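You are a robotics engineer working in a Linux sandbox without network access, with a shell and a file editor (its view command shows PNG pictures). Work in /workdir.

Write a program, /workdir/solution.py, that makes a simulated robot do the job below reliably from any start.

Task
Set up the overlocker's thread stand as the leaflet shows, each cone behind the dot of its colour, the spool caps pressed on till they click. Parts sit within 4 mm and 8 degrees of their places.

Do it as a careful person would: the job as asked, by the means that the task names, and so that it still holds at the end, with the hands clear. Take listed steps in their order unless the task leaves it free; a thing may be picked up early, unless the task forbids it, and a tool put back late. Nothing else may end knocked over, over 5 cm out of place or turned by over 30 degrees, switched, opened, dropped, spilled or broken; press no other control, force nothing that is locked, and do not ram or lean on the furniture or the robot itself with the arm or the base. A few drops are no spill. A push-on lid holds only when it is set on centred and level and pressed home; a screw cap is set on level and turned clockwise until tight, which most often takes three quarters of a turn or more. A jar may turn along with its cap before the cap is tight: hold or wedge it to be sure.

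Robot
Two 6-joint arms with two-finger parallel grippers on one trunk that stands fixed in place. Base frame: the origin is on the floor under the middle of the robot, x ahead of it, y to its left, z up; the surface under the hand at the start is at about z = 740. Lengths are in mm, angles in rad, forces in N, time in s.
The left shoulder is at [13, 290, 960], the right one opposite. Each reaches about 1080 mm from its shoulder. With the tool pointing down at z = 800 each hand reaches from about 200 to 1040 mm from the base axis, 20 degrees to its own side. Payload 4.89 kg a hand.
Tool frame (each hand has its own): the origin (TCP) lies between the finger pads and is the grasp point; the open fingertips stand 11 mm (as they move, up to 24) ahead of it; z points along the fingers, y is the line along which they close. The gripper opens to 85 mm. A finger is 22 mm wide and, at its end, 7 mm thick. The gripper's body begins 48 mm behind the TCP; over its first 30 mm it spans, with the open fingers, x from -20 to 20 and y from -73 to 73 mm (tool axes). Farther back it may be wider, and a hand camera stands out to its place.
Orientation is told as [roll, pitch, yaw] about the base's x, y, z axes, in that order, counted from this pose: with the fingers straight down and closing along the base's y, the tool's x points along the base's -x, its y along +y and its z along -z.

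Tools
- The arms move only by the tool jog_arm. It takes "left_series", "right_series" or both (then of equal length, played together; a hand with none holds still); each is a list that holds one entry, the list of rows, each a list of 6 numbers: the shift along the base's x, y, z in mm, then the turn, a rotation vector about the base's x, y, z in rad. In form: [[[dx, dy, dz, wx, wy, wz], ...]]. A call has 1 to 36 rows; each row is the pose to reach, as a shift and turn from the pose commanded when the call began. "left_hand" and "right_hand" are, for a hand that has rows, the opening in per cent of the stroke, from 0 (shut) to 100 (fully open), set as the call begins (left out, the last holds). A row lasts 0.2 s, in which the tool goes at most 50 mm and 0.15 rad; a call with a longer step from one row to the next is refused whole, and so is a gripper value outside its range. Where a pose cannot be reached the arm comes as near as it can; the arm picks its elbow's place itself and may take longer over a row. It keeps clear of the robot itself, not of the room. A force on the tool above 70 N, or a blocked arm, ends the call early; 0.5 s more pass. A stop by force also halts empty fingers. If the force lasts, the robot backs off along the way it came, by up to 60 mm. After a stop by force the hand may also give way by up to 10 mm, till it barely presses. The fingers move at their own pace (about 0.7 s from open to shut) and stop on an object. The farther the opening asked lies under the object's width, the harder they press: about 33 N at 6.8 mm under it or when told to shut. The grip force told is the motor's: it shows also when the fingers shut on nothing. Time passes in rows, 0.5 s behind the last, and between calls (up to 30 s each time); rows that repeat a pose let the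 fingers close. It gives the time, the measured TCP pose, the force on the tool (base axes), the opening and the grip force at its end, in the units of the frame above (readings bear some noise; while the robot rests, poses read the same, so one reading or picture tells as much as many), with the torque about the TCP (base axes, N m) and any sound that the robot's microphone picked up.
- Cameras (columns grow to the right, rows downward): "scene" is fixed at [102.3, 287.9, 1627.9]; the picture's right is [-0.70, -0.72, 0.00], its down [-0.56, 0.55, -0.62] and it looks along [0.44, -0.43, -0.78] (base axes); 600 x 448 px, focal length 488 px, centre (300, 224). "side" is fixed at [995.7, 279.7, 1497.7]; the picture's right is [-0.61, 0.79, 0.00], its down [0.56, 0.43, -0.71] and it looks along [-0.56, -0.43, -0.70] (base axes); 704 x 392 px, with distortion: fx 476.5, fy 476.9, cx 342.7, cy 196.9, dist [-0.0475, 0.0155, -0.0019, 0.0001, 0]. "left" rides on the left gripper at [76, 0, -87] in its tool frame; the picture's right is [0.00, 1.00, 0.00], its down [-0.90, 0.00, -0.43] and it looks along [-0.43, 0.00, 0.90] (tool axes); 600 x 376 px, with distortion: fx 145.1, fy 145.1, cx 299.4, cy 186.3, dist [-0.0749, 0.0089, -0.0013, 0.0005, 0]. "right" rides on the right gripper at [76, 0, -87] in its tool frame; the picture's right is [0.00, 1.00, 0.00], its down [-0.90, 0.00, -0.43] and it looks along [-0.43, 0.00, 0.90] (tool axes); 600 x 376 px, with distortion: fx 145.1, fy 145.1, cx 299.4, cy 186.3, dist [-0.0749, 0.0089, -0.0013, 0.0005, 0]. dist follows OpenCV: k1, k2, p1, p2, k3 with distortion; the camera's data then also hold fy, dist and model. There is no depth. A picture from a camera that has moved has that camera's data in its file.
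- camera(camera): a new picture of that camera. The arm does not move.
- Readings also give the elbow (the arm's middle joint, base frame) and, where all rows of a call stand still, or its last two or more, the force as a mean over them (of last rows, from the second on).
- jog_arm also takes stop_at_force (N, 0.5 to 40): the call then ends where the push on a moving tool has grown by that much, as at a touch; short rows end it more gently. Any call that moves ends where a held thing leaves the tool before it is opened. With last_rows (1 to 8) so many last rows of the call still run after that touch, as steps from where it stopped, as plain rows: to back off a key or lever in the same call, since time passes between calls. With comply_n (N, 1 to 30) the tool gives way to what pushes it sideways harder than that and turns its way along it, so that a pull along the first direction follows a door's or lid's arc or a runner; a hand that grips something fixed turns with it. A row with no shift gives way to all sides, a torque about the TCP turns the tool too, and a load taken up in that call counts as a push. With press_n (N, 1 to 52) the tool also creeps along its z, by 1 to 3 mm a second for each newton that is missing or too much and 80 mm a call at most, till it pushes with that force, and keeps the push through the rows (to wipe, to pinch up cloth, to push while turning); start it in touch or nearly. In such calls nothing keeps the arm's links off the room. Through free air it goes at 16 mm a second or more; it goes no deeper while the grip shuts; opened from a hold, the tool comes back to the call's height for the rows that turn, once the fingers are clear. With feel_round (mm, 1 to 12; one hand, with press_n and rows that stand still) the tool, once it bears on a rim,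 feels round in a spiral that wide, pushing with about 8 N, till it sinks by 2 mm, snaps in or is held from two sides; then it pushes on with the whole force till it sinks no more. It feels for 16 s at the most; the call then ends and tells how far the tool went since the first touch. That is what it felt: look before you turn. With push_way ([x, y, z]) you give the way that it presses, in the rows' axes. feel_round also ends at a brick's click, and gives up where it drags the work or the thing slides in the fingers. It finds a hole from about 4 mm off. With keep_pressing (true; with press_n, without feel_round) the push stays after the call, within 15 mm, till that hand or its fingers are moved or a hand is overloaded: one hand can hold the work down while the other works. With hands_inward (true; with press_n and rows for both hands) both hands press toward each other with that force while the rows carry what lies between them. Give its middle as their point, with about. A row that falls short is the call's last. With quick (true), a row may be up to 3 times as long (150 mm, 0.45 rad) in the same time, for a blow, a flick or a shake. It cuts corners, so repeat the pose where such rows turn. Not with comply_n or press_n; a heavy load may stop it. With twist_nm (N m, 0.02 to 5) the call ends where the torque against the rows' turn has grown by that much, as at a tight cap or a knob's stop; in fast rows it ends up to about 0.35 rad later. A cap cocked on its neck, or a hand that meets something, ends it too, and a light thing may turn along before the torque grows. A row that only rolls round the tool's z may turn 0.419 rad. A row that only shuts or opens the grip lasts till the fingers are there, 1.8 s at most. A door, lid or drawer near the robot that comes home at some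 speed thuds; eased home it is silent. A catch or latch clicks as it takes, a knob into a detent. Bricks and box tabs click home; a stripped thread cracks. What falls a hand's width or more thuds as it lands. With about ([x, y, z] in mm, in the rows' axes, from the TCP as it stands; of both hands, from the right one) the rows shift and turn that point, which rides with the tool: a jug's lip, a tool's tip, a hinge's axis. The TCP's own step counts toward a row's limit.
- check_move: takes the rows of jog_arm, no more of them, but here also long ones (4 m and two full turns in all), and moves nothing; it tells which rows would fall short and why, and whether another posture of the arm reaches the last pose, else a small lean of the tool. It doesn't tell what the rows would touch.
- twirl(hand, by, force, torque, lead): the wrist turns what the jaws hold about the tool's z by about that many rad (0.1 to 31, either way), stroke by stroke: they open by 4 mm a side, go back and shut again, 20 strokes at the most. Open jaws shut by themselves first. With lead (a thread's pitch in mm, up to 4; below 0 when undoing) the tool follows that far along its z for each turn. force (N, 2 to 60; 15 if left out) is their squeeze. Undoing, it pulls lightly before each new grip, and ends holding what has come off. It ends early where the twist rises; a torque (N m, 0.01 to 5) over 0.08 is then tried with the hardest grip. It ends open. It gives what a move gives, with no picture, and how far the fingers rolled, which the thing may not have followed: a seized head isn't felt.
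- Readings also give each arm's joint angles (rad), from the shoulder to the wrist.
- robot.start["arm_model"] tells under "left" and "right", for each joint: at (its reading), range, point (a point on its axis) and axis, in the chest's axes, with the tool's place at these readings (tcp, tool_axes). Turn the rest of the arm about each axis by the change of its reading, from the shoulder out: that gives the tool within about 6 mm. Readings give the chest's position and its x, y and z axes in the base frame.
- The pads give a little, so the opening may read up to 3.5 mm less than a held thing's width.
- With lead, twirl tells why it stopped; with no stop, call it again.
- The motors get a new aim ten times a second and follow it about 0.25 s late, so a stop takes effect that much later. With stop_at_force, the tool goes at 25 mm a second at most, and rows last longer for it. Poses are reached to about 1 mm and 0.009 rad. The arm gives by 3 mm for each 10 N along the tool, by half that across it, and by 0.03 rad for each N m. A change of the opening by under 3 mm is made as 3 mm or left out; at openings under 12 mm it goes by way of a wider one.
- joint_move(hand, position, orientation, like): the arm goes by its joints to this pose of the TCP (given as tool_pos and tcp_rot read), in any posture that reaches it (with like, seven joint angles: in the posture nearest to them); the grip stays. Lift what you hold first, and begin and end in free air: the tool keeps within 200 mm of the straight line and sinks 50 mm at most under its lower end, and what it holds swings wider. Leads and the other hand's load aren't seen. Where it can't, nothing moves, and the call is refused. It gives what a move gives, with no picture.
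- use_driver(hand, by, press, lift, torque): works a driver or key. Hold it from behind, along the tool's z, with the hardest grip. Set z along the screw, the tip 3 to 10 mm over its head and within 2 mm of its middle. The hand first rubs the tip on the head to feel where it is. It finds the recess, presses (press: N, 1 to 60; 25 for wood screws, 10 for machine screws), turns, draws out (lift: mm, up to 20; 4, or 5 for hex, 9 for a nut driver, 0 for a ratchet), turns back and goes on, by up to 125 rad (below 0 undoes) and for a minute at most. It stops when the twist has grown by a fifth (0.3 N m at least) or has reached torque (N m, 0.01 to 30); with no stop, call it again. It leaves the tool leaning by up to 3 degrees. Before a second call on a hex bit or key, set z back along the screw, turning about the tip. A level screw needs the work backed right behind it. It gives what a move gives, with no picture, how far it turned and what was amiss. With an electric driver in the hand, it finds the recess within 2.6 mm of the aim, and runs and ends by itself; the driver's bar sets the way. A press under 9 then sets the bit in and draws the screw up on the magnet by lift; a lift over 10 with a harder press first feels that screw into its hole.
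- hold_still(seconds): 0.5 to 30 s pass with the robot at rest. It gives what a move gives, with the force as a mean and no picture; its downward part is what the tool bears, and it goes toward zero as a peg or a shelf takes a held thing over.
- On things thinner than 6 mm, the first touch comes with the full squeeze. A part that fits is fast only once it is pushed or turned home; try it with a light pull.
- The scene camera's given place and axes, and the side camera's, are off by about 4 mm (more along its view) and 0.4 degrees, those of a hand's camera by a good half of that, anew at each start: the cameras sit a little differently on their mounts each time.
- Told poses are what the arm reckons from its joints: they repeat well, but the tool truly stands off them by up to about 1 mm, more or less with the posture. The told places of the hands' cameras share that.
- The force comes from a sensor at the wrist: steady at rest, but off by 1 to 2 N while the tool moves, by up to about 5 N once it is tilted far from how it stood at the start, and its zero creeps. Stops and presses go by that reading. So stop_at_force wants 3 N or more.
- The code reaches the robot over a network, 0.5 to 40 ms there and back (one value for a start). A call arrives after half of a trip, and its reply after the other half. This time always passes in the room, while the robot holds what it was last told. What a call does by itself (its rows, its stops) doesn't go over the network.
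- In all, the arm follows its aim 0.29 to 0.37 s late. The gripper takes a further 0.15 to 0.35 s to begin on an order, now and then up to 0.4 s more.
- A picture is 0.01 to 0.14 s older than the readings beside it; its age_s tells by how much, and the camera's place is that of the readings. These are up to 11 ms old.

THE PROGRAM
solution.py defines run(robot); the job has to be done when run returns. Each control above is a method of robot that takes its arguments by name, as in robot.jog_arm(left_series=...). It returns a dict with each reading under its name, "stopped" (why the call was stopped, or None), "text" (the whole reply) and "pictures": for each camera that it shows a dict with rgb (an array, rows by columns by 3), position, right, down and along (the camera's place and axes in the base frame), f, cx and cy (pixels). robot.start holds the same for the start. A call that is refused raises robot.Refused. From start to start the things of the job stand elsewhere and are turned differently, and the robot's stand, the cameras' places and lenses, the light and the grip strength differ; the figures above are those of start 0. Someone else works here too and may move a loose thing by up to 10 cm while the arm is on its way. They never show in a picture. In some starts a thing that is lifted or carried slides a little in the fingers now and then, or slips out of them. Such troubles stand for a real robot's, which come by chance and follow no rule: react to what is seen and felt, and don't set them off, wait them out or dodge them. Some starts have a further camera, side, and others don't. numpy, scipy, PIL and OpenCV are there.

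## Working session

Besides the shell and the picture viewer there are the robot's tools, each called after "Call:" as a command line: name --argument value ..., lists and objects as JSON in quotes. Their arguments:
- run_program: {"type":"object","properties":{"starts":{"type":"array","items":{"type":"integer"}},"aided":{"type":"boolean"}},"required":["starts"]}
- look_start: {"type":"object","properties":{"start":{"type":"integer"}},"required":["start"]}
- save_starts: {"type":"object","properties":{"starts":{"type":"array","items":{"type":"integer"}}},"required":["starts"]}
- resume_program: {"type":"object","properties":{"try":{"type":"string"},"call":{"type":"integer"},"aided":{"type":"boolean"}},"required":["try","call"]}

Start 0 reads:
clock: 0.0
left_tool_pos: [552.2, 97.0, 1037.7]
left_tcp_rot: [-0.001, 0.0, 0.002]
left_wrist_force: [0.0, 0.0, 0.0]
left_wrist_torque: [0.0, 0.0, 0.0]
left_finger_gap: 85.1
left_grasp_force: 0.0
left_joint angles: [0.351, 0.22, 0.0, 1.595, 1.817, 1.569, 0.353]
left_elbow: [144.9, 382.2, 1375.0]
right_tool_pos: [591.2, -444.6, 1099.1]
right_tcp_rot: [0.002, 0.002, -0.002]
right_wrist_force: [0.0, 0.0, 0.0]
right_wrist_torque: [0.0, 0.0, 0.0]
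right_finger_gap: 85.1
right_grasp_force: 0.1
right_joint angles: [-0.302, 0.059, 0.0, 1.621, 1.679, 1.569, -0.3]
right_elbow: [85.9, -421.0, 1383.9]
chest position: [0.1, -0.1, 959.9]
chest axes: [[1.0, 0.0, 0.0], [0.0, 1.0, 0.0], [0.0, 0.0, 1.0]]
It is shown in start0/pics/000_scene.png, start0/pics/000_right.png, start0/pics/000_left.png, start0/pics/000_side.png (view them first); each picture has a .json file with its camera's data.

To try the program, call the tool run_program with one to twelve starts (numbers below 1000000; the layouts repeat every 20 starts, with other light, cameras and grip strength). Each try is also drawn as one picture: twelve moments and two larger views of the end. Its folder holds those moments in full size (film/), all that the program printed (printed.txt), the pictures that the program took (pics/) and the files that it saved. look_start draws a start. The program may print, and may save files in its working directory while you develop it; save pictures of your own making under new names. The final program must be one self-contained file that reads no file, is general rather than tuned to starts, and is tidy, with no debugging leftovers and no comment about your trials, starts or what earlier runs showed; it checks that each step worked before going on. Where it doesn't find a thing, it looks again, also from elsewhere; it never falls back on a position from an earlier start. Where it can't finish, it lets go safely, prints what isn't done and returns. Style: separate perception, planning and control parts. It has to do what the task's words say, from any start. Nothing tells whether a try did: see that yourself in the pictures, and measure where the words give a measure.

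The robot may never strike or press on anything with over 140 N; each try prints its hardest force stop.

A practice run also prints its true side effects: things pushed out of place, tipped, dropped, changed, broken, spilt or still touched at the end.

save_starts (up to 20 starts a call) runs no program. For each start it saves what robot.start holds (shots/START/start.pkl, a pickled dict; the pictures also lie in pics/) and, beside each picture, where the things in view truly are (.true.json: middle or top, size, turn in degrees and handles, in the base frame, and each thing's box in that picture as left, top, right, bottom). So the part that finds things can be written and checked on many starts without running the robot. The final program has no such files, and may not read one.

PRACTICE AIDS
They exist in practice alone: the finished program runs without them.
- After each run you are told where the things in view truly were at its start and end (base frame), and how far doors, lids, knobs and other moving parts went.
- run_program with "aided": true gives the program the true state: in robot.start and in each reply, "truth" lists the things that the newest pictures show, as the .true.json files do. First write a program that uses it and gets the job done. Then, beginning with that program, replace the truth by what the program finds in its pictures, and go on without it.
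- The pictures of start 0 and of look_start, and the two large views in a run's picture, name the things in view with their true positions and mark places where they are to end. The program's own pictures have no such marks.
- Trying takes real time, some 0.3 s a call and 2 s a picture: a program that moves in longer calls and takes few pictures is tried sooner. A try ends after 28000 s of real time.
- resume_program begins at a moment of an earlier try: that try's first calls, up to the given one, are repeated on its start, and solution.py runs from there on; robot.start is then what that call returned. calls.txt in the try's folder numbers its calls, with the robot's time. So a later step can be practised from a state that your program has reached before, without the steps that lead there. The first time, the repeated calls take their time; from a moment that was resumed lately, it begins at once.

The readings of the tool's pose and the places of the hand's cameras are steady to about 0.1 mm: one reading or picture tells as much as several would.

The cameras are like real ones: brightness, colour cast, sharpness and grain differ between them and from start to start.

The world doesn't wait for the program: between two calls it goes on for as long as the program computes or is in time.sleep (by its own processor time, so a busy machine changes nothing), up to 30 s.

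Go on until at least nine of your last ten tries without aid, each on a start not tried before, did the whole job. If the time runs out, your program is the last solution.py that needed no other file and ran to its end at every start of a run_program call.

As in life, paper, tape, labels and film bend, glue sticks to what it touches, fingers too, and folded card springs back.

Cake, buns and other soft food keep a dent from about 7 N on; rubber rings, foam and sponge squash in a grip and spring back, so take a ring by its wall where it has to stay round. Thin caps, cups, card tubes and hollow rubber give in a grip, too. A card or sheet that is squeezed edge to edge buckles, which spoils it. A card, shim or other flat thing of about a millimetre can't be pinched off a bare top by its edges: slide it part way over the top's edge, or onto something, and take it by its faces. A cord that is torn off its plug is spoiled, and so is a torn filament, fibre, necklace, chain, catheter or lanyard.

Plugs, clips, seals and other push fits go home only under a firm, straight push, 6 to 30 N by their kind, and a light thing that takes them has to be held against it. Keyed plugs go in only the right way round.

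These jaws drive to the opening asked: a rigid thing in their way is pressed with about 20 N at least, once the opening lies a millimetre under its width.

```bash
cd /workdir && ls -laR . | head -50 && cat start0/pics/*.json && nproc && free -g && python3 -c "import cv2, numpy, scipy; print(cv2.__version__, numpy.__version__, scipy.__version__)"
```

```text
.:
total 16
drwxr-xr-x  4 agent agent 4096 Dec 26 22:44 .
drwxr-xr-x 22 root  root  4096 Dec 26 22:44 ..
drwxr-xr-x  2 agent agent 4096 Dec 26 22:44 pics
drwxr-xr-x  3 agent agent 4096 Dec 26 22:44 start0

./pics:
total 8
drwxr-xr-x 2 agent agent 4096 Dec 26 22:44 .
drwxr-xr-x 4 agent agent 4096 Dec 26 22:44 ..

./start0:
total 12
drwxr-xr-x 3 agent agent 4096 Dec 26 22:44 .
drwxr-xr-x 4 agent agent 4096 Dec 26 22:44 ..
drwxr-xr-x 2 agent agent 4096 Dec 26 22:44 pics

./start0/pics:
total 1596
drwxr-xr-x 2 agent agent   4096 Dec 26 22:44 .
drwxr-xr-x 3 agent agent   4096 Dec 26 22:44 ..
-rw-r--r-- 1 agent agent    272 Jan  1  1970 000_left.json
-rw-r--r-- 1 agent agent 384590 Jan  1  1970 000_left.png
-rw-r--r-- 1 agent agent    270 Jan  1  1970 000_right.json
-rw-r--r-- 1 agent agent 346998 Jan  1  1970 000_right.png
-rw-r--r-- 1 agent agent    196 Jan  1  1970 000_scene.json
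-rw-r--r-- 1 agent agent 464023 Jan  1  1970 000_scene.png
-rw-r--r-- 1 agent agent    274 Jan  1  1970 000_side.json
-rw-r--r-- 1 agent agent 406700 Jan  1  1970 000_side.png
{"position": [476.2, 97.5, 1124.7], "right": [0.0002, 1.0, -0.0016], "down": [0.9025, 0.0005, 0.4306], "along": [0.4306, -0.0016, -0.9025], "f": 145.1, "cx": 299.4, "cy": 186.3, "fy": 145.1, "dist": [-0.0749, 0.0089, -0.0013, 0.0005, 0], "model": "radial", "age_s": 0.082}{"position": [515.7, -444.9, 1186.4], "right": [0.0044, 1.0, 0.002], "down": [0.9027, -0.0048, 0.4303], "along": [0.4303, -0.0, -0.9027], "f": 145.1, "cx": 299.4, "cy": 186.3, "fy": 145.1, "dist": [-0.0749, 0.0089, -0.0013, 0.0005, 0], "model": "radial", "age_s": 0.079}{"position": [102.3, 287.9, 1627.9], "right": [-0.6973, -0.7168, 0.0], "down": [-0.5623, 0.547, -0.6202], "along": [0.4446, -0.4325, -0.7844], "f": 488.5, "cx": 300.0, "cy": 224.0, "age_s": 0.072}{"position": [995.7, 279.7, 1497.7], "right": [-0.6076, 0.7942, 0.0], "down": [0.5595, 0.428, -0.7097], "along": [-0.5637, -0.4312, -0.7045], "f": 476.5, "cx": 342.7, "cy": 196.9, "fy": 476.9, "dist": [-0.0475, 0.0155, -0.0019, 0.0001, 0], "model": "radial", "age_s": 0.088}2
               total        used        free      shared  buff/cache   available
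Mem:               3           0           3           0           0           3
Swap:              0           0           0
4.12.0 2.3.5 1.16.1
```

View /workdir/start0/pics/000_scene.png

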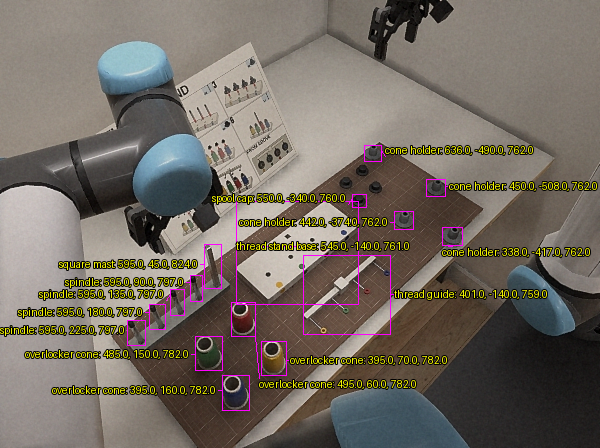

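View /workdir/start0/pics/000_right.png

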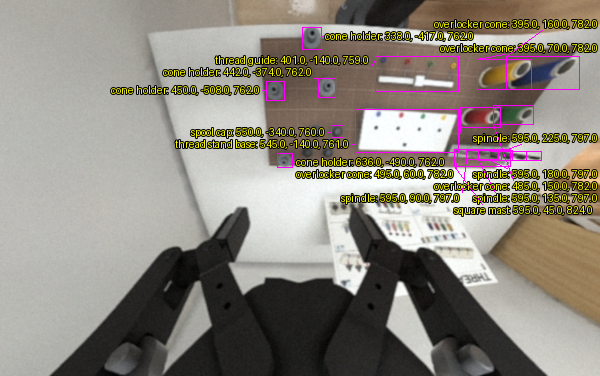

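View /workdir/start0/pics/000_left.png

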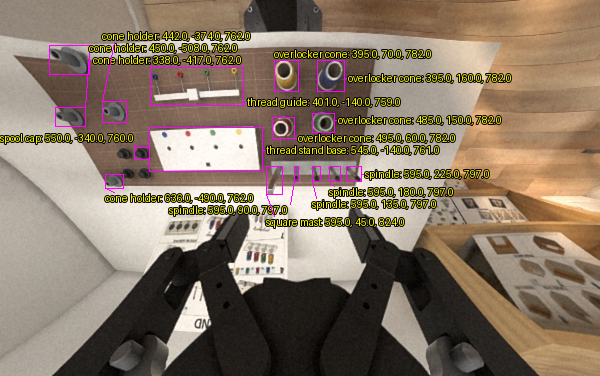

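View /workdir/start0/pics/000_side.png

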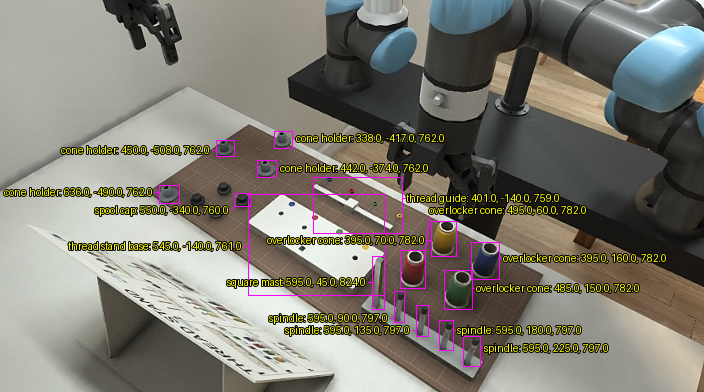

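Call:
save_starts --starts '[0,1,2,3,4,5,6,7,8,9,10,11,12,13,14,15,16,17,18,19]'

```text
shots/0: start.pkl, pics/000_scene.true.json, pics/000_right.true.json, pics/000_left.true.json, pics/000_side.true.json
shots/1: start.pkl, pics/000_scene.true.json, pics/000_right.true.json, pics/000_left.true.json, pics/000_side.true.json
shots/2: start.pkl, pics/000_scene.true.json, pics/000_right.true.json, pics/000_left.true.json, pics/000_side.true.json
shots/3: start.pkl, pics/000_scene.true.json, pics/000_right.true.json, pics/000_left.true.json, pics/000_side.true.json
shots/4: start.pkl, pics/000_scene.true.json, pics/000_right.true.json, pics/000_left.true.json, pics/000_side.true.json
shots/5: start.pkl, pics/000_scene.true.json, pics/000_right.true.json, pics/000_left.true.json, pics/000_side.true.json
shots/6: start.pkl, pics/000_scene.true.json, pics/000_right.true.json, pics/000_left.true.json, pics/000_side.true.json
shots/7: start.pkl, pics/000_scene.true.json, pics/000_right.true.json, pics/000_left.true.json, pics/000_side.true.json
shots/8: start.pkl, pics/000_scene.true.json, pics/000_right.true.json, pics/000_left.true.json, pics/000_side.true.json
shots/9: start.pkl, pics/000_scene.true.json, pics/000_right.true.json, pics/000_left.true.json, pics/000_side.true.json
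shots/10: start.pkl, pics/000_scene.true.json, pics/000_right.true.json, pics/000_left.true.json, pics/000_side.true.json
shots/11: start.pkl, pics/000_scene.true.json, pics/000_right.true.json, pics/000_left.true.json, pics/000_side.true.json
shots/12: start.pkl, pics/000_scene.true.json, pics/000_right.true.json, pics/000_left.true.json, pics/000_side.true.json
shots/13: start.pkl, pics/000_scene.true.json, pics/000_right.true.json, pics/000_left.true.json, pics/000_side.true.json
shots/14: start.pkl, pics/000_scene.true.json, pics/000_right.true.json, pics/000_left.true.json, pics/000_side.true.json
shots/15: start.pkl, pics/000_scene.true.json, pics/000_right.true.json, pics/000_left.true.json, pics/000_side.true.json
shots/16: start.pkl, pics/000_scene.true.json, pics/000_right.true.json, pics/000_left.true.json, pics/000_side.true.json
shots/17: start.pkl, pics/000_scene.true.json, pics/000_right.true.json, pics/000_left.true.json, pics/000_side.true.json
shots/18: start.pkl, pics/000_scene.true.json, pics/000_right.true.json, pics/000_left.true.json, pics/000_side.true.json
shots/19: start.pkl, pics/000_scene.true.json, pics/000_right.true.json, pics/000_left.true.json, pics/000_side.true.json
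```

```bash
cd /workdir && ls shots/0 shots/0/pics && python3 -c "
import json
d=json.load(open('shots/0/pics/000_scene.true.json'))
print(type(d))
for x in (d if isinstance(d,list) else d.items()): print(x)
import pickle
s=pickle.load(open('shots/0/start.pkl','rb'))
for k,v in s.items():
    if k=='pictures':
        for c,p in v.items(): print(c,{a:(b if a!='rgb' else b.shape) for a,b in p.items()})
    else: print(k,v)
"
```

```text
shots/0:
pics
start.pkl

shots/0/pics:
000_left.json
000_left.png
000_left.true.json
000_right.json
000_right.png
000_right.true.json
000_scene.json
000_scene.png
000_scene.true.json
000_side.json
000_side.png
000_side.true.json
<class 'dict'>
('time_s', 0.0)
('things', [{'name': 'thread stand base', 'centre': [545.0, -140.0, 761.0], 'size': [270.0, 104.0, 24.0], 'yaw': -90.0, 'tilt': 0, 'foot_top_z': [749.0, 773.0], 'box': [236, 201, 358, 304]}, {'name': 'spindle', 'centre': [595.0, 225.0, 797.0], 'size': [10.0, 10.0, 96.0], 'yaw': -90.0, 'tilt': 0, 'foot_top_z': [749.0, 845.0], 'box': [127, 320, 145, 345]}, {'name': 'cone holder', 'centre': [338.0, -417.0, 762.0], 'size': [44.0, 44.0, 26.0], 'yaw': -74.0, 'tilt': 0, 'foot_top_z': [749.0, 775.0], 'box': [442, 227, 462, 245]}, {'name': 'overlocker cone', 'centre': [395.0, 70.0, 782.0], 'size': [45.0, 45.0, 66.0], 'yaw': -90.0, 'tilt': 0, 'foot_top_z': [749.0, 815.0], 'box': [261, 341, 286, 375]}, {'name': 'spindle', 'centre': [595.0, 180.0, 797.0], 'size': [10.0, 10.0, 96.0], 'yaw': -90.0, 'tilt': 0, 'foot_top_z': [749.0, 845.0], 'box': [149, 304, 165, 329]}, {'name': 'cone holder', 'centre': [450.0, -508.0, 762.0], 'size': [44.0, 44.0, 26.0], 'yaw': 163.0, 'tilt': 0, 'foot_top_z': [749.0, 775.0], 'box': [426, 179, 445, 196]}, {'name': 'overlocker cone', 'centre': [485.0, 150.0, 782.0],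 'size': [45.0, 45.0, 66.0], 'yaw': -90.0, 'tilt': 0, 'foot_top_z': [749.0, 815.0], 'box': [195, 336, 222, 370]}, {'name': 'spindle', 'centre': [595.0, 135.0, 797.0], 'size': [10.0, 10.0, 96.0], 'yaw': -90.0, 'tilt': 0, 'foot_top_z': [749.0, 845.0], 'box': [170, 289, 184, 315]}, {'name': 'cone holder', 'centre': [636.0, -490.0, 762.0], 'size': [44.0, 44.0, 26.0], 'yaw': 180.0, 'tilt': 0, 'foot_top_z': [749.0, 775.0], 'box': [364, 145, 381, 161]}, {'name': 'overlocker cone', 'centre': [495.0, 60.0, 782.0], 'size': [45.0, 45.0, 66.0], 'yaw': -90.0, 'tilt': 0, 'foot_top_z': [749.0, 815.0], 'box': [231, 302, 255, 336]}, {'name': 'spindle', 'centre': [595.0, 90.0, 797.0], 'size': [10.0, 10.0, 96.0], 'yaw': -90.0, 'tilt': 0, 'foot_top_z': [749.0, 845.0], 'box': [190, 275, 202, 301]}, {'name': 'cone holder', 'centre': [442.0, -374.0, 762.0], 'size': [44.0, 44.0, 26.0], 'yaw': -170.0, 'tilt': 0, 'foot_top_z': [749.0, 775.0], 'box': [394, 211, 413, 229]}, {'name': 'overlocker cone', 'centre': [395.0, 160.0, 782.0], 'size': [45.0, 45.0, 66.0], 'yaw': -90.0, 'tilt': 0, 'foot_top_z': [749.0, 815.0], 'box': [222, 375, 249, 410]}, {'name': 'square mast', 'centre': [595.0, 45.0, 824.0], 'size': [10.0, 10.0, 150.0], 'yaw': -90.0, 'tilt': 0, 'foot_top_z': [749.0, 899.0], 'box': [204, 244, 221, 288]}, {'name': 'thread guide', 'centre': [401.0, -140.0, 759.0], 'size': [208.0, 61.0, 20.0], 'yaw': -90.0, 'tilt': 0, 'foot_top_z': [749.0, 769.0], 'box': [303, 255, 390, 334]}, {'name': 'spool cap', 'centre': [550.0, -340.0, 760.0], 'size': [32.0, 32.0, 22.0], 'yaw': -90.0, 'tilt': 0, 'foot_top_z': [749.0, 771.0], 'box': [352, 194, 366, 207]}])
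stopped None
text clock: 0.0
left_tool_pos: [552.2, 97.0, 1037.7]
left_tcp_rot: [-0.001, 0.0, 0.002]
left_wrist_force: [0.0, 0.0, 0.0]
left_wrist_torque: [0.0, 0.0, 0.0]
left_finger_gap: 85.1
left_grasp_force: 0.0
left_joint angles: [0.351, 0.22, 0.0, 1.595, 1.817, 1.569, 0.353]
left_elbow: [144.9, 382.2, 1375.0]
right_tool_pos: [591.2, -444.6, 1099.1]
right_tcp_rot: [0.002, 0.002, -0.002]
right_wrist_force: [0.0, 0.0, 0.0]
right_wrist_torque: [0.0, 0.0, 0.0]
right_finger_gap: 85.1
right_grasp_force: 0.1
right_joint angles: [-0.302, 0.059, 0.0, 1.621, 1.679, 1.569, -0.3]
right_elbow: [85.9, -421.0, 1383.9]
chest position: [0.1, -0.1, 959.9]
chest axes: [[1.0, 0.0, 0.0], [0.0, 1.0, 0.0], [0.0, 0.0, 1.0]]
clock 0.0
left_tool_pos [552.2, 97.0, 1037.7]
left_tcp_rot [-0.001, 0.0, 0.002]
left_wrist_force [0.0, 0.0, 0.0]
left_wrist_torque [0.0, 0.0, 0.0]
left_finger_gap 85.1
left_grasp_force 0.0
left_joint angles [0.351, 0.22, 0.0, 1.595, 1.817, 1.569, 0.353]
left_elbow [144.9, 382.2, 1375.0]
right_tool_pos [591.2, -444.6, 1099.1]
right_tcp_rot [0.002, 0.002, -0.002]
right_wrist_force [0.0, 0.0, 0.0]
right_wrist_torque [0.0, 0.0, 0.0]
right_finger_gap 85.1
right_grasp_force 0.1
right_joint angles [-0.302, 0.059, 0.0, 1.621, 1.679, 1.569, -0.3]
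right_elbow [85.9, -421.0, 1383.9]
chest position [0.1, -0.1, 959.9]
chest axes [[1.0, 0.0, 0.0], [0.0, 1.0, 0.0], [0.0, 0.0, 1.0]]
scene {'position': array([ 102.3,  287.9, 1627.9]), 'right': array([-0.6973, -0.7168,  0.    ]), 'down': array([-0.5623,  0.547 , -0.6202]), 'along': array([ 0.4446, -0.4325, -0.7844]), 'f': 488.5, 'cx': 300.0, 'cy': 224.0, 'age_s': 0.072, 'rgb': (448, 600, 3)}
right {'position': array([ 515.7, -444.9, 1186.4]), 'right': array([0.0044, 1.    , 0.002 ]), 'down': array([ 0.9027, -0.0048,  0.4303]), 'along': array([ 0.4303, -0.    , -0.9027]), 'f': 145.1, 'cx': 299.4, 'cy': 186.3, 'fy': 145.1, 'dist': array([-0.0749,  0.0089, -0.0013,  0.0005,  0.    ]), 'model': 'radial', 'age_s': 0.079, 'rgb': (376, 600, 3)}
left {'position': array([ 476.2,   97.5, 1124.7]), 'right': array([ 2.0e-04,  1.0e+00, -1.6e-03]), 'down': array([9.025e-01, 5.000e-04, 4.306e-01]), 'along': array([ 0.4306, -0.0016, -0.9025]), 'f': 145.1, 'cx': 299.4, 'cy': 186.3, 'fy': 145.1, 'dist': array([-0.0749,  0.0089, -0.0013,  0.0005,  0.    ]), 'model': 'radial', 'age_s': 0.082, 'rgb': (376, 600, 3)}
side {'position': array([ 995.7,  279.7, 1497.7]), 'right': array([-0.6076,  0.7942,  0.    ]), 'down': array([ 0.5595,  0.428 , -0.7097]), 'along': array([-0.5637, -0.4312, -0.7045]), 'f': 476.5, 'cx': 342.7, 'cy': 196.9, 'fy': 476.9, 'dist': array([-0.0475,  0.0155, -0.0019,  0.0001,  0.    ]), 'model': 'radial', 'age_s': 0.088, 'rgb': (392, 704, 3)}
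arm_model {'left': {'at': [0.35029, 0.22044, 0.0, 1.59558, 1.81619, 1.5694, 0.35203], 'range': [[-2.96706, 2.96706], [-1.65806, 1.95477], [0.0, 0.0], [0.03491, 2.86234], [-1.15192, 4.76475], [-2.96706, 2.96706], [-3.05433, 3.05433]], 'point': [[60.0, 420.0, 0.0], [12.6, 290.4, 0.0], [12.6, 290.4, 0.0], [144.9, 381.5, 414.7], [502.1, 251.0, 319.5], [458.5, 131.7, 319.5], [552.4, 97.3, 219.6]], 'axis': [[0.0, 0.0, -1.0], [0.3432, 0.9393, 0.0], [0.0, 0.0, 0.0], [0.3432, 0.9393, 0.0], [-0.3432, -0.9393, 0.0], [0.9393, -0.3432, 0.0001], [0.0003, 0.0013, 1.0]], 'slides': [False, False, False, False, False, False, False], 'tcp': [552.3, 97.1, 77.5], 'tool_axes': [[-1.0, -0.0017, 0.0003], [-0.0017, 1.0, -0.0013], [-0.0003, -0.0013, -1.0]]}, 'right': {'at': [-0.30194, 0.05952, 0.0, 1.62071, 1.67848, 1.56888, -0.29967], 'range': [[-2.96706, 2.96706], [-1.65806, 1.95477], [0.0, 0.0], [0.03491, 2.86234], [-1.15192, 4.76475], [-2.96706, 2.96706], [-3.05433, 3.05433]], 'point': [[60.0, -420.0, 0.0], [101.1, -288.2, 0.0], [101.1, -288.2, 0.0], [86.2, -420.8, 424.2], [458.2, -536.7, 381.4], [496.0, -415.5, 381.4], [591.4, -445.0, 281.3]], 'axis': [[0.0, 0.0, 1.0], [0.2975, 0.9547, 0.0], [0.0, 0.0, 0.0], [0.2975, 0.9547, 0.0], [-0.2975, -0.9547, 0.0], [-0.9547, 0.2975, 0.0018], [-0.0011, 0.0024, -1.0]], 'slides': [False, False, False, False, False, False, False], 'tcp': [591.2, -444.7, 139.2], 'tool_axes': [[-1.0, 0.0023, 0.0011], [0.0023, 1.0, 0.0024], [-0.0011, 0.0024, -1.0]]}}
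```

```bash
cd /workdir && cat > summ.py <<'E'
import json,glob,pickle
for s in range(20):
    things={}
    for f in glob.glob(f'shots/{s}/pics/*.true.json'):
        d=json.load(open(f))
        for t in d['things']:
            things[(t['name'],tuple(t['centre']))]=t
        extra=[k for k in d if k not in('things','time_s')]
        if extra: print(extra)
    st=pickle.load(open(f'shots/{s}/start.pkl','rb'))
    print('---',s,st['left_tool_pos'],st['right_tool_pos'],st['left_tcp_rot'],st['chest position'],list(st['pictures']), [(p['rgb'].shape,p['f']) for p in st['pictures'].values()])
    names=sorted(set(k[0] for k in things))
    for n in names:
        l=[t for k,t in things.items() if k[0]==n]
        print('  ',n,l[0]['size'],[(*map(int,t['centre']),int(t['yaw'])) for t in l], set(k for t in l for k in t)-{'name','centre','size','yaw','tilt','foot_top_z','box'} or '')
E
python3 summ.py
```

```text
--- 0 [552.2, 97.0, 1037.7] [591.2, -444.6, 1099.1] [-0.001, 0.0, 0.002] [0.1, -0.1, 959.9] ['scene', 'right', 'left', 'side'] [((448, 600, 3), 488.5), ((376, 600, 3), 145.1), ((376, 600, 3), 145.1), ((392, 704, 3), 476.5)]
   cone holder [44.0, 44.0, 26.0] [(338, -417, 762, -74), (450, -508, 762, 163), (636, -490, 762, 180), (442, -374, 762, -170)] 
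   overlocker cone [45.0, 45.0, 66.0] [(395, 70, 782, -90), (485, 150, 782, -90), (495, 60, 782, -90), (395, 160, 782, -90)] 
   spindle [10.0, 10.0, 96.0] [(595, 225, 797, -90), (595, 180, 797, -90), (595, 135, 797, -90), (595, 90, 797, -90)] 
   spool cap [32.0, 32.0, 22.0] [(550, -340, 760, -90)] 
   square mast [10.0, 10.0, 150.0] [(595, 45, 824, -90)] 
   thread guide [208.0, 61.0, 20.0] [(401, -140, 759, -90)] 
   thread stand base [270.0, 104.0, 24.0] [(545, -140, 761, -90)] 
--- 1 [538.9, 153.7, 1086.2] [606.0, -486.0, 1084.5] [0.0, 0.0, 0.0] [0.1, -0.2, 960.0] ['scene', 'right', 'left', 'side'] [((448, 600, 3), 495.2), ((376, 600, 3), 145.1), ((376, 600, 3), 145.1), ((392, 704, 3), 355.8)]
   cone holder [44.0, 44.0, 26.0] [(284, -304, 762, 149), (236, -397, 762, 150), (396, -389, 762, -1), (526, -466, 762, 31)] 
   overlocker cone [45.0, 45.0, 66.0] [(295, 120, 782, -90), (385, 200, 782, -90), (395, 110, 782, -90), (295, 210, 782, -90)] 
   spindle [10.0, 10.0, 96.0] [(495, 275, 797, -90), (495, 230, 797, -90), (495, 185, 797, -90), (495, 140, 797, -90)] 
   spool cap [32.0, 32.0, 22.0] [(450, -290, 760, -90)] 
   square mast [10.0, 10.0, 150.0] [(495, 95, 824, -90)] 
   thread guide [208.0, 61.0, 20.0] [(301, -90, 759, -90)] 
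   thread stand base [270.0, 104.0, 24.0] [(445, -90, 761, -90)] 
--- 2 [474.0, -13.3, 1104.2] [513.4, -528.5, 1022.1] [0.0, 0.0, 0.0] [-0.0, -0.0, 960.1] ['scene', 'right', 'left', 'side'] [((448, 600, 3), 615.4), ((376, 600, 3), 145.1), ((376, 600, 3), 145.1), ((392, 704, 3), 428.9)]
   cone holder [44.0, 44.0, 26.0] [(378, -396, 762, -72), (260, -448, 762, -46), (340, -497, 762, 18), (502, -518, 762, -97)] 
   overlocker cone [45.0, 45.0, 66.0] [(295, 70, 782, -90), (376, 159, 782, -172), (395, 60, 782, -90), (295, 160, 782, -90)] 
   spindle [10.0, 10.0, 96.0] [(495, 225, 797, -90), (495, 180, 797, -90), (495, 135, 797, -90), (495, 90, 797, -90)] 
   spool cap [32.0, 32.0, 22.0] [(440, -353, 760, 87)] 
   square mast [10.0, 10.0, 150.0] [(495, 45, 824, -90)] 
   thread guide [208.0, 61.0, 20.0] [(301, -140, 759, -90)] 
   thread stand base [270.0, 104.0, 24.0] [(434, -166, 761, -76)] 
--- 3 [669.3, 212.8, 1030.1] [546.7, -277.3, 1074.6] [0.0, 0.0, 0.0] [-0.1, -0.0, 960.1] ['scene', 'right', 'left', 'side'] [((448, 600, 3), 471.2), ((376, 600, 3), 145.1), ((376, 600, 3), 145.1), ((392, 704, 3), 489.6)]
   cone holder [44.0, 44.0, 26.0] [(290, -307, 762, -179), (549, -389, 762, -147), (368, -247, 762, -12), (396, -399, 762, -123)] 
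   overlocker cone [45.0, 45.0, 66.0] [(345, 170, 782, -90), (470, 249, 782, -5), (445, 160, 782, -90), (330, 243, 782, 18)] 
   spindle [10.0, 10.0, 96.0] [(545, 325, 797, -90), (545, 280, 797, -90), (545, 235, 797, -90), (545, 190, 797, -90)] 
   spool cap [32.0, 32.0, 22.0] [(500, -240, 760, -90)] 
   square mast [10.0, 10.0, 150.0] [(545, 145, 824, -90)] 
   thread guide [208.0, 61.0, 20.0] [(364, 19, 759, -90)] 
   thread stand base [270.0, 104.0, 24.0] [(495, -40, 761, -90)] 
--- 4 [582.0, 180.5, 1057.8] [686.2, -406.8, 1004.7] [0.0, -0.002, 0.002] [-0.1, 0.1, 959.8] ['scene', 'right', 'left', 'side'] [((448, 600, 3), 525.6), ((376, 600, 3), 145.1), ((376, 600, 3), 145.1), ((392, 704, 3), 509.1)]
   cone holder [44.0, 44.0, 26.0] [(279, -253, 761, -57), (376, -328, 762, -38), (377, -254, 762, 159), (485, -380, 762, -125)] 
   overlocker cone [45.0, 45.0, 66.0] [(345, 170, 782, -90), (464, 250, 782, 115), (445, 160, 782, -90), (330, 252, 782, -169)] 
   spindle [10.0, 10.0, 96.0] [(545, 325, 797, -90), (545, 280, 797, -90), (545, 235, 797, -90), (545, 190, 797, -90)] 
   spool cap [32.0, 32.0, 22.0] [(500, -240, 760, -90)] 
   square mast [10.0, 10.0, 150.0] [(545, 145, 824, -90)] 
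   thread guide [208.0, 61.0, 20.0] [(383, -33, 759, -98)] 
   thread stand base [270.0, 104.0, 24.0] [(495, -40, 761, -90)] 
--- 5 [607.4, 204.2, 1095.9] [714.1, -301.2, 996.1] [0.0, 0.0, 0.0] [0.1, 0.1, 959.9] ['scene', 'right', 'left', 'side'] [((448, 600, 3), 495.0), ((376, 600, 3), 145.1), ((376, 600, 3), 145.1), ((392, 704, 3), 427.2)]
   cone holder [44.0, 44.0, 26.0] [(327, -301, 760, 73), (606, -390, 762, 78), (369, -386, 762, -26), (497, -361, 762, 121)] 
   overlocker cone [45.0, 45.0, 66.0] [(395, 170, 782, -90), (482, 236, 782, 127), (506, 145, 782, 43), (395, 260, 782, -90)] 
   spindle [10.0, 10.0, 96.0] [(595, 325, 797, -90), (595, 280, 797, -90), (595, 235, 797, -90), (595, 190, 797, -90)] 
   spool cap [32.0, 32.0, 22.0] [(550, -240, 760, -90)] 
   square mast [10.0, 10.0, 150.0] [(595, 145, 824, -90)] 
   thread guide [208.0, 61.0, 20.0] [(401, -40, 759, -90)] 
   thread stand base [270.0, 104.0, 24.0] [(545, -40, 761, -90)] 
--- 6 [661.4, 346.3, 998.8] [650.6, -248.1, 1041.8] [0.0, 0.0, 0.0] [-0.0, -0.1, 960.0] ['scene', 'right', 'left', 'side'] [((448, 600, 3), 615.4), ((376, 600, 3), 145.1), ((376, 600, 3), 145.1), ((392, 704, 3), 509.1)]
   cone holder [44.0, 44.0, 26.0] [(626, -205, 762, 141), (606, -333, 762, -158), (759, -356, 762, 139), (524, -265, 759, 61)] 
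   overlocker cone [45.0, 45.0, 66.0] [(595, 220, 782, -90), (705, 290, 782, 46), (695, 210, 782, -90), (595, 310, 782, -90)] 
   spindle [10.0, 10.0, 96.0] [(795, 375, 797, -90), (795, 330, 797, -90), (795, 285, 797, -90), (795, 240, 797, -90)] 
   spool cap [32.0, 32.0, 22.0] [(750, -190, 760, -90)] 
   square mast [10.0, 10.0, 150.0] [(795, 195, 824, -90)] 
   thread guide [208.0, 61.0, 20.0] [(601, 10, 759, -90)] 
   thread stand base [270.0, 104.0, 24.0] [(745, 10, 761, -90)] 
--- 7 [529.1, 290.0, 1075.8] [537.7, -159.2, 997.2] [0.0, 0.0, 0.0] [0.1, -0.1, 960.0] ['scene', 'right', 'left', 'side'] [((448, 600, 3), 489.5), ((376, 600, 3), 145.1), ((376, 600, 3), 145.1), ((392, 704, 3), 509.1)]
   cone holder [44.0, 44.0, 26.0] [(558, -246, 762, 10), (474, -257, 762, 100), (738, -359, 762, -94), (546, -367, 762, 169)] 
   overlocker cone [45.0, 45.0, 66.0] [(495, 220, 782, -90), (585, 300, 782, -90), (595, 210, 782, -90), (498, 324, 782, 8)] 
   spindle [10.0, 10.0, 96.0] [(695, 375, 797, -90), (695, 330, 797, -90), (695, 285, 797, -90), (695, 240, 797, -90)] 
   spool cap [32.0, 32.0, 22.0] [(650, -190, 760, -90)] 
   square mast [10.0, 10.0, 150.0] [(695, 195, 824, -90)] 
   thread guide [208.0, 61.0, 20.0] [(501, 10, 759, -90)] 
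   thread stand base [270.0, 104.0, 24.0] [(645, 10, 761, -90)] 
--- 8 [549.5, 108.3, 1058.1] [537.6, -258.6, 1012.6] [0.0, 0.002, 0.0] [-0.0, 0.0, 960.0] ['scene', 'right', 'left', 'side'] [((448, 600, 3), 522.2), ((376, 600, 3), 145.1), ((376, 600, 3), 145.1), ((392, 704, 3), 499.7)]
   cone holder [44.0, 44.0, 26.0] [(390, -449, 762, -28), (292, -421, 762, -67), (375, -302, 762, 20), (465, -418, 762, 70)] 
   overlocker cone [45.0, 45.0, 66.0] [(345, 120, 782, -90), (452, 207, 782, -157), (429, 94, 782, 167), (345, 210, 782, -90)] 
   spindle [10.0, 10.0, 96.0] [(545, 275, 797, -90), (545, 230, 797, -90), (545, 185, 797, -90), (545, 140, 797, -90)] 
   spool cap [32.0, 32.0, 22.0] [(500, -290, 760, -90)] 
   square mast [10.0, 10.0, 150.0] [(545, 95, 824, -90)] 
   thread guide [208.0, 61.0, 20.0] [(369, -64, 759, -81)] 
   thread stand base [270.0, 104.0, 24.0] [(495, -90, 761, -90)] 
--- 9 [690.8, 349.3, 1068.2] [540.6, -149.1, 1014.8] [0.0, 0.0, 0.0] [-0.1, -0.1, 960.0] ['scene', 'right', 'left', 'side'] [((448, 600, 3), 463.1), ((376, 600, 3), 145.1), ((376, 600, 3), 145.1), ((392, 704, 3), 431.4)]
   cone holder [44.0, 44.0, 26.0] [(274, -314, 762, 141), (353, -317, 762, -20), (439, -296, 762, 135), (528, -309, 762, 141)] 
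   overlocker cone [45.0, 45.0, 66.0] [(287, 280, 782, -59), (418, 343, 782, 99), (393, 252, 782, -90), (293, 352, 782, -90)] 
   spindle [10.0, 10.0, 96.0] [(492, 418, 797, -90), (492, 373, 797, -90), (493, 328, 797, -90), (493, 283, 797, -90)] 
   spool cap [32.0, 32.0, 22.0] [(450, -147, 760, -90)] 
   square mast [10.0, 10.0, 150.0] [(493, 238, 824, -90)] 
   thread guide [208.0, 61.0, 20.0] [(300, 52, 759, -90)] 
   thread stand base [270.0, 104.0, 24.0] [(444, 52, 761, -90)] 
--- 10 [705.0, 336.2, 1027.6] [609.6, -207.8, 1067.6] [0.0, 0.002, 0.0] [-0.1, 0.1, 960.3] ['scene', 'right', 'left', 'side'] [((448, 600, 3), 596.6), ((376, 600, 3), 145.1), ((376, 600, 3), 145.1), ((392, 704, 3), 509.1)]
   cone holder [44.0, 44.0, 26.0] [(388, -209, 762, 135), (346, -368, 762, 54), (544, -354, 762, -9), (433, -329, 762, -116)] 
   overlocker cone [45.0, 45.0, 66.0] [(295, 220, 782, -90), (368, 300, 782, -165), (395, 210, 782, -90), (295, 310, 782, -90)] 
   spindle [10.0, 10.0, 96.0] [(495, 375, 797, -90), (495, 330, 797, -90), (495, 285, 797, -90), (495, 240, 797, -90)] 
   spool cap [32.0, 32.0, 22.0] [(450, -190, 760, -90)] 
   square mast [10.0, 10.0, 150.0] [(495, 195, 824, -90)] 
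   thread guide [208.0, 61.0, 20.0] [(303, 52, 759, -85)] 
   thread stand base [270.0, 104.0, 24.0] [(445, 10, 761, -90)] 
--- 11 [607.0, 203.4, 1032.9] [560.9, -238.4, 993.4] [0.0, 0.002, 0.0] [-0.3, 0.0, 960.1] ['scene', 'right', 'left', 'side'] [((448, 600, 3), 460.0), ((376, 600, 3), 145.1), ((376, 600, 3), 145.1), ((392, 704, 3), 483.5)]
   cone holder [44.0, 44.0, 26.0] [(413, -278, 762, 174), (402, -345, 762, -176), (673, -272, 758, 89), (464, -391, 762, 80)] 
   overlocker cone [45.0, 45.0, 66.0] [(395, 170, 782, -90), (485, 250, 782, -90), (495, 160, 782, -90), (395, 260, 782, -90)] 
   spindle [10.0, 10.0, 96.0] [(595, 325, 797, -90), (595, 280, 797, -90), (595, 235, 797, -90), (595, 190, 797, -90)] 
   spool cap [32.0, 32.0, 22.0] [(536, -252, 760, -101)] 
   square mast [10.0, 10.0, 150.0] [(595, 145, 824, -90)] 
   thread guide [208.0, 61.0, 20.0] [(401, -40, 759, -90)] 
   thread stand base [270.0, 104.0, 24.0] [(545, -40, 761, -90)] 
--- 12 [547.6, 122.7, 1069.1] [607.4, -382.9, 1089.3] [0.002, -0.002, -0.002] [0.1, -0.0, 959.9] ['scene', 'right', 'left', 'side'] [((448, 600, 3), 615.4), ((376, 600, 3), 145.1), ((376, 600, 3), 145.1), ((392, 704, 3), 475.6)]
   cone holder [44.0, 44.0, 26.0] [(408, -440, 762, 138), (335, -457, 762, -15), (425, -290, 762, -90), (584, -465, 762, 65)] 
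   overlocker cone [45.0, 45.0, 66.0] [(345, 120, 782, -90), (435, 200, 782, -90), (445, 110, 782, -90), (345, 210, 782, -90)] 
   spindle [10.0, 10.0, 96.0] [(545, 275, 797, -90), (545, 230, 797, -90), (545, 185, 797, -90), (545, 140, 797, -90)] 
   spool cap [32.0, 32.0, 22.0] [(500, -290, 760, -90)] 
   square mast [10.0, 10.0, 150.0] [(545, 95, 824, -90)] 
   thread guide [208.0, 61.0, 20.0] [(353, -60, 759, -118)] 
   thread stand base [270.0, 104.0, 24.0] [(495, -90, 761, -90)] 
--- 13 [549.6, 110.0, 1044.5] [647.0, -449.4, 1089.1] [0.0, 0.0, 0.0] [0.0, 0.1, 960.0] ['scene', 'right', 'left', 'side'] [((448, 600, 3), 516.2), ((376, 600, 3), 145.1), ((376, 600, 3), 145.1), ((392, 704, 3), 477.3)]
   cone holder [44.0, 44.0, 26.0] [(486, -434, 762, 69), (388, -364, 762, -108), (294, -314, 762, 91), (374, -462, 762, 139)] 
   overlocker cone [45.0, 45.0, 66.0] [(345, 120, 782, -90), (435, 200, 782, -90), (427, 92, 782, -34), (345, 210, 782, -90)] 
   spindle [10.0, 10.0, 96.0] [(545, 275, 797, -90), (545, 230, 797, -90), (545, 185, 797, -90), (545, 140, 797, -90)] 
   spool cap [32.0, 32.0, 22.0] [(500, -290, 760, -90)] 
   square mast [10.0, 10.0, 150.0] [(545, 95, 824, -90)] 
   thread guide [208.0, 61.0, 20.0] [(351, -90, 759, -90)] 
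   thread stand base [270.0, 104.0, 24.0] [(495, -90, 761, -90)] 
--- 14 [544.0, 135.3, 1051.9] [650.5, -386.2, 997.6] [0.0, 0.0, 0.002] [0.0, -0.2, 960.1] ['scene', 'right', 'left', 'side'] [((448, 600, 3), 477.3), ((376, 600, 3), 145.1), ((376, 600, 3), 145.1), ((392, 704, 3), 509.1)]
   cone holder [44.0, 44.0, 26.0] [(540, -403, 762, -122), (406, -391, 762, 41), (377, -286, 760, -176), (702, -381, 762, -5)] 
   overlocker cone [45.0, 45.0, 66.0] [(447, 166, 782, -90), (573, 249, 782, -59), (547, 156, 782, -90), (438, 251, 782, -47)] 
   spindle [10.0, 10.0, 96.0] [(648, 320, 797, -90), (647, 275, 797, -90), (647, 230, 797, -90), (647, 185, 797, -90)] 
   spool cap [32.0, 32.0, 22.0] [(600, -245, 760, -90)] 
   square mast [10.0, 10.0, 150.0] [(647, 140, 824, -90)] 
   thread guide [208.0, 61.0, 20.0] [(451, -44, 759, -90)] 
   thread stand base [270.0, 104.0, 24.0] [(570, -60, 761, -88)] 
--- 15 [549.4, 280.5, 1064.3] [599.5, -217.9, 1029.2] [0.0, -0.002, 0.002] [0.1, -0.1, 960.0] ['scene', 'right', 'left', 'side'] [((448, 600, 3), 615.4), ((376, 600, 3), 145.1), ((376, 600, 3), 145.1), ((392, 704, 3), 509.1)]
   cone holder [44.0, 44.0, 26.0] [(327, -235, 760, -132), (456, -316, 762, 118), (613, -316, 762, 65), (434, -165, 762, -117)] 
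   overlocker cone [45.0, 45.0, 66.0] [(395, 270, 782, -90), (520, 333, 782, 18), (495, 260, 782, -90), (416, 350, 782, 75)] 
   spindle [10.0, 10.0, 96.0] [(595, 425, 797, -90), (595, 380, 797, -90), (595, 335, 797, -90), (595, 290, 797, -90)] 
   spool cap [32.0, 32.0, 22.0] [(550, -140, 760, -90)] 
   square mast [10.0, 10.0, 150.0] [(595, 245, 824, -90)] 
   thread guide [208.0, 61.0, 20.0] [(401, 60, 759, -90)] 
   thread stand base [270.0, 104.0, 24.0] [(545, 60, 761, -90)] 
--- 16 [512.2, 227.7, 1077.4] [516.8, -215.7, 1091.8] [0.0, 0.0, 0.0] [0.1, -0.1, 959.9] ['scene', 'right', 'left', 'side'] [((448, 600, 3), 615.4), ((376, 600, 3), 145.1), ((376, 600, 3), 145.1), ((392, 704, 3), 427.9)]
   cone holder [44.0, 44.0, 26.0] [(326, -225, 759, 107), (447, -368, 762, 109), (329, -308, 761, 30), (406, -231, 762, -113)] 
   overlocker cone [45.0, 45.0, 66.0] [(395, 220, 782, -90), (485, 300, 782, -90), (495, 210, 782, -90), (386, 295, 782, 17)] 
   spindle [10.0, 10.0, 96.0] [(595, 375, 797, -90), (595, 330, 797, -90), (595, 285, 797, -90), (595, 240, 797, -90)] 
   spool cap [32.0, 32.0, 22.0] [(550, -190, 760, -90)] 
   square mast [10.0, 10.0, 150.0] [(595, 195, 824, -90)] 
   thread guide [208.0, 61.0, 20.0] [(433, -1, 759, -84)] 
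   thread stand base [270.0, 104.0, 24.0] [(545, 10, 761, -90)] 
--- 17 [685.0, 214.3, 1002.5] [670.8, -387.7, 997.3] [0.0, 0.0, 0.0] [-0.2, -0.1, 959.9] ['scene', 'right', 'left', 'side'] [((448, 600, 3), 615.4), ((376, 600, 3), 145.1), ((376, 600, 3), 145.1), ((392, 704, 3), 509.1)]
   cone holder [44.0, 44.0, 26.0] [(610, -321, 762, -146), (489, -379, 762, -105), (475, -297, 759, -66), (694, -410, 762, 40)] 
   overlocker cone [45.0, 45.0, 66.0] [(545, 170, 782, -90), (635, 250, 782, -90), (645, 160, 782, -90), (526, 273, 782, 1)] 
   spindle [10.0, 10.0, 96.0] [(745, 325, 797, -90), (745, 280, 797, -90), (745, 235, 797, -90), (745, 190, 797, -90)] 
   spool cap [32.0, 32.0, 22.0] [(700, -240, 760, -90)] 
   square mast [10.0, 10.0, 150.0] [(745, 145, 824, -90)] 
   thread guide [208.0, 61.0, 20.0] [(582, -9, 759, -80)] 
   thread stand base [270.0, 104.0, 24.0] [(695, -40, 761, -90)] 
--- 18 [550.6, 106.0, 1061.1] [528.4, -341.9, 1056.6] [-0.002, 0.0, 0.0] [0.2, 0.1, 960.0] ['scene', 'right', 'left', 'side'] [((448, 600, 3), 433.3), ((376, 600, 3), 145.1), ((376, 600, 3), 145.1), ((392, 704, 3), 509.1)]
   cone holder [44.0, 44.0, 26.0] [(466, -296, 762, 138), (471, -437, 762, -44), (567, -442, 762, -74), (357, -375, 762, 10)] 
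   overlocker cone [45.0, 45.0, 66.0] [(409, 137, 782, -125), (485, 200, 782, -90), (495, 110, 782, -90), (406, 214, 782, -90)] 
   spindle [10.0, 10.0, 96.0] [(595, 275, 797, -90), (595, 230, 797, -90), (595, 185, 797, -90), (595, 140, 797, -90)] 
   spool cap [32.0, 32.0, 22.0] [(550, -290, 760, -90)] 
   square mast [10.0, 10.0, 150.0] [(595, 95, 824, -90)] 
   thread guide [208.0, 61.0, 20.0] [(443, -116, 759, 87)] 
   thread stand base [270.0, 104.0, 24.0] [(545, -90, 761, -90)] 
--- 19 [522.6, 202.6, 1092.2] [628.6, -321.6, 1086.2] [0.0, -0.002, 0.0] [-0.0, -0.1, 959.9] ['scene', 'right', 'left', 'side'] [((448, 600, 3), 565.3), ((376, 600, 3), 145.1), ((376, 600, 3), 145.1), ((392, 704, 3), 365.6)]
   cone holder [44.0, 44.0, 26.0] [(804, -386, 762, -74), (591, -383, 762, -167), (574, -312, 759, -44), (692, -341, 762, -164)] 
   overlocker cone [45.0, 45.0, 66.0] [(645, 170, 782, -90), (719, 245, 782, -22), (745, 160, 782, -90), (642, 274, 782, 173)] 
   spindle [10.0, 10.0, 96.0] [(845, 325, 797, -90), (845, 280, 797, -90), (845, 235, 797, -90), (845, 190, 797, -90)] 
   spool cap [32.0, 32.0, 22.0] [(800, -240, 760, -90)] 
   square mast [10.0, 10.0, 150.0] [(845, 145, 824, -90)] 
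   thread guide [208.0, 61.0, 20.0] [(651, -40, 759, -90)] 
   thread stand base [270.0, 104.0, 24.0] [(795, -40, 761, -90)] 
```

```bash
cd /workdir && python3 -c "
import cv2,numpy as np
ims=[cv2.resize(cv2.imread(f'shots/{s}/pics/000_scene.png'),(600,448)) for s in range(20)]
for k in range(2):
    g=ims[k*9:k*9+9]
    cv2.imwrite(f'pics/m{k}.png',np.vstack([np.hstack(g[i*3:i*3+3]) for i in range(3)]))
"
```

```text
(no output)
```

View /workdir/pics/m0.png

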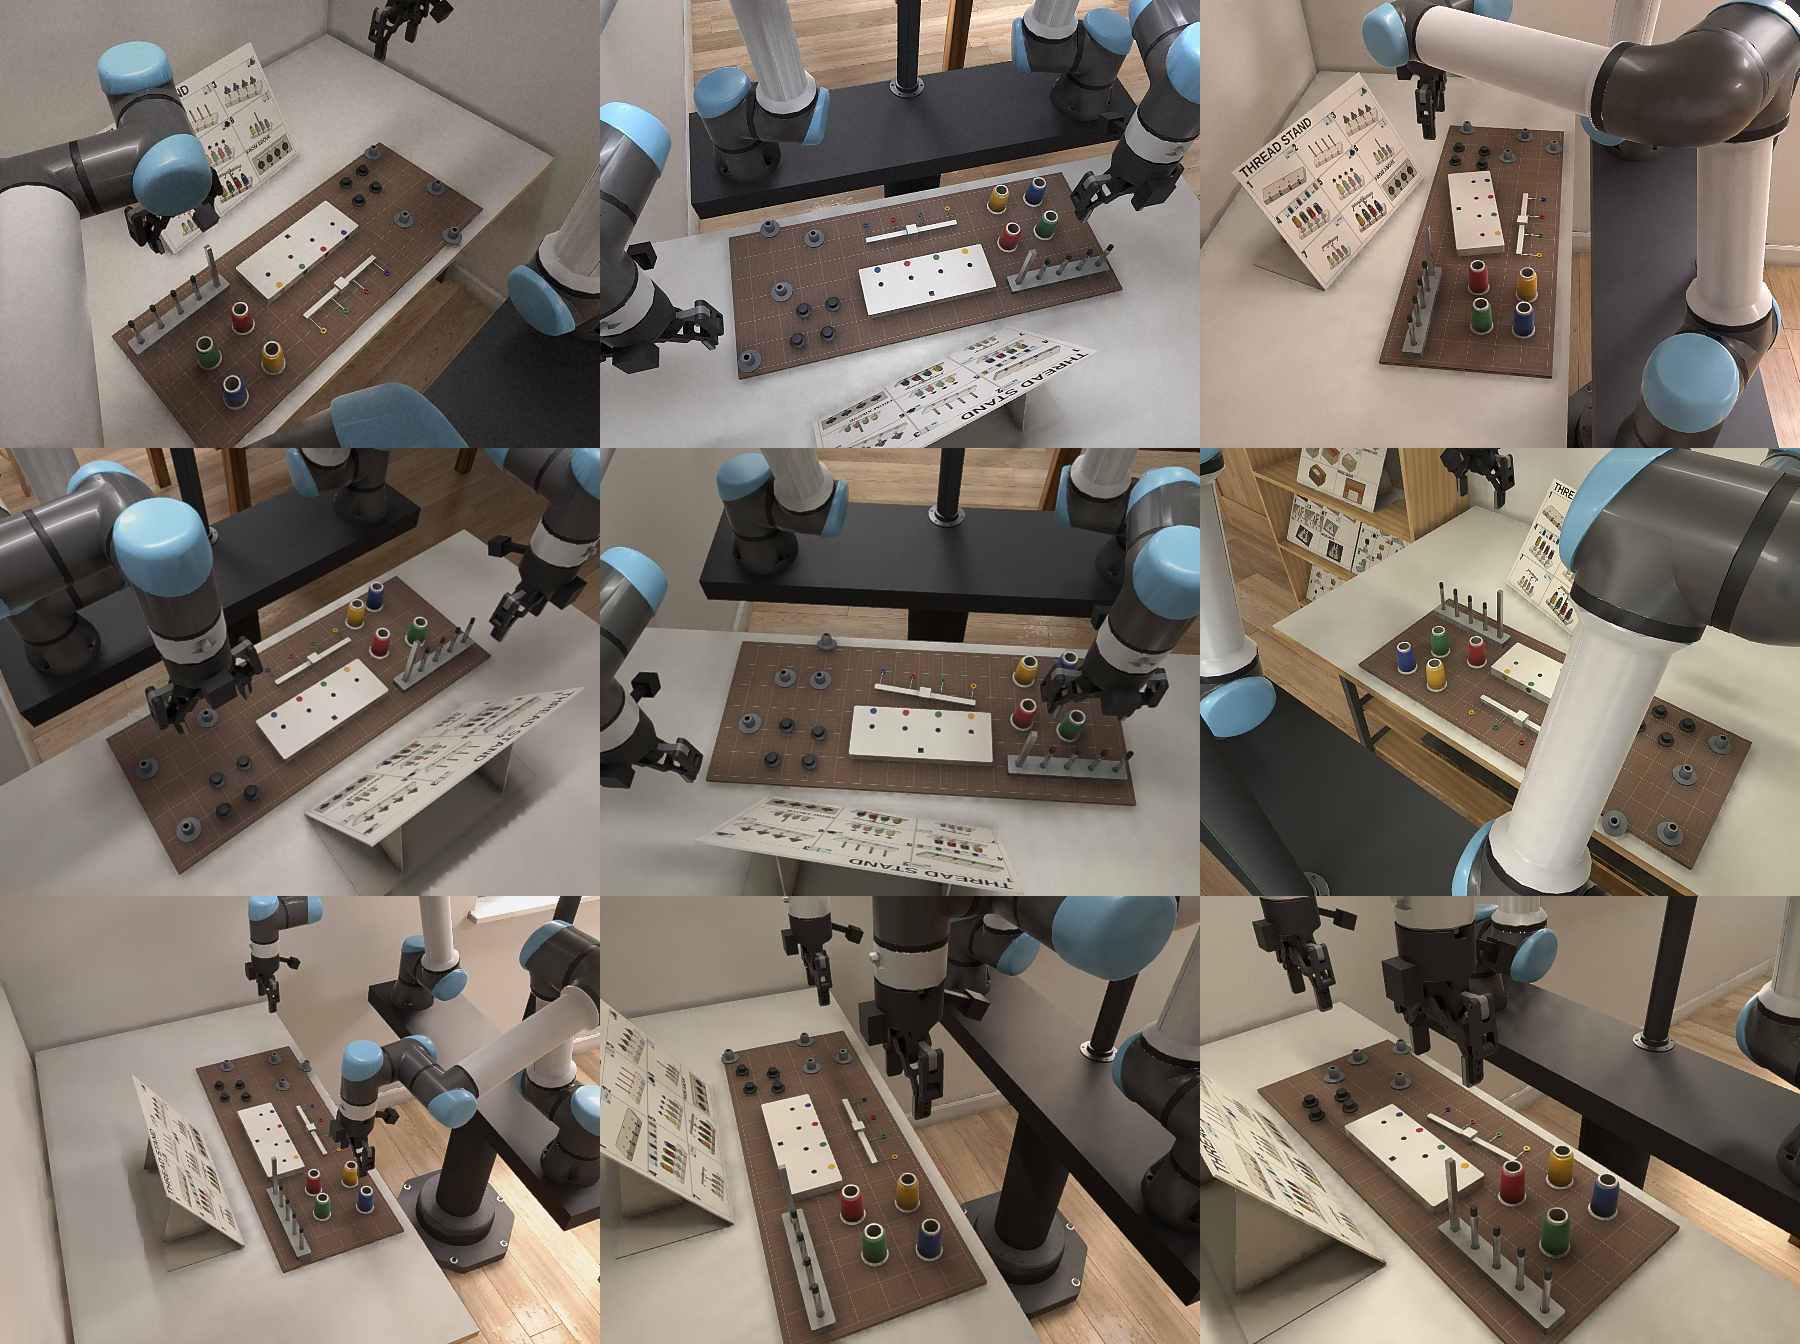

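```bash
cd /workdir && python3 -c "
import cv2,numpy as np
ims=[cv2.resize(cv2.imread(f'shots/{s}/pics/000_scene.png'),(600,448)) for s in range(9,20)]
ims.append(ims[0]*0)
cv2.imwrite(f'pics/m1.png',cv2.resize(np.vstack([np.hstack(ims[i*4:i*4+4]) for i in range(3)]),None,fx=.8,fy=.8,interpolation=cv2.INTER_AREA))
"
```

```text
(no output)
```

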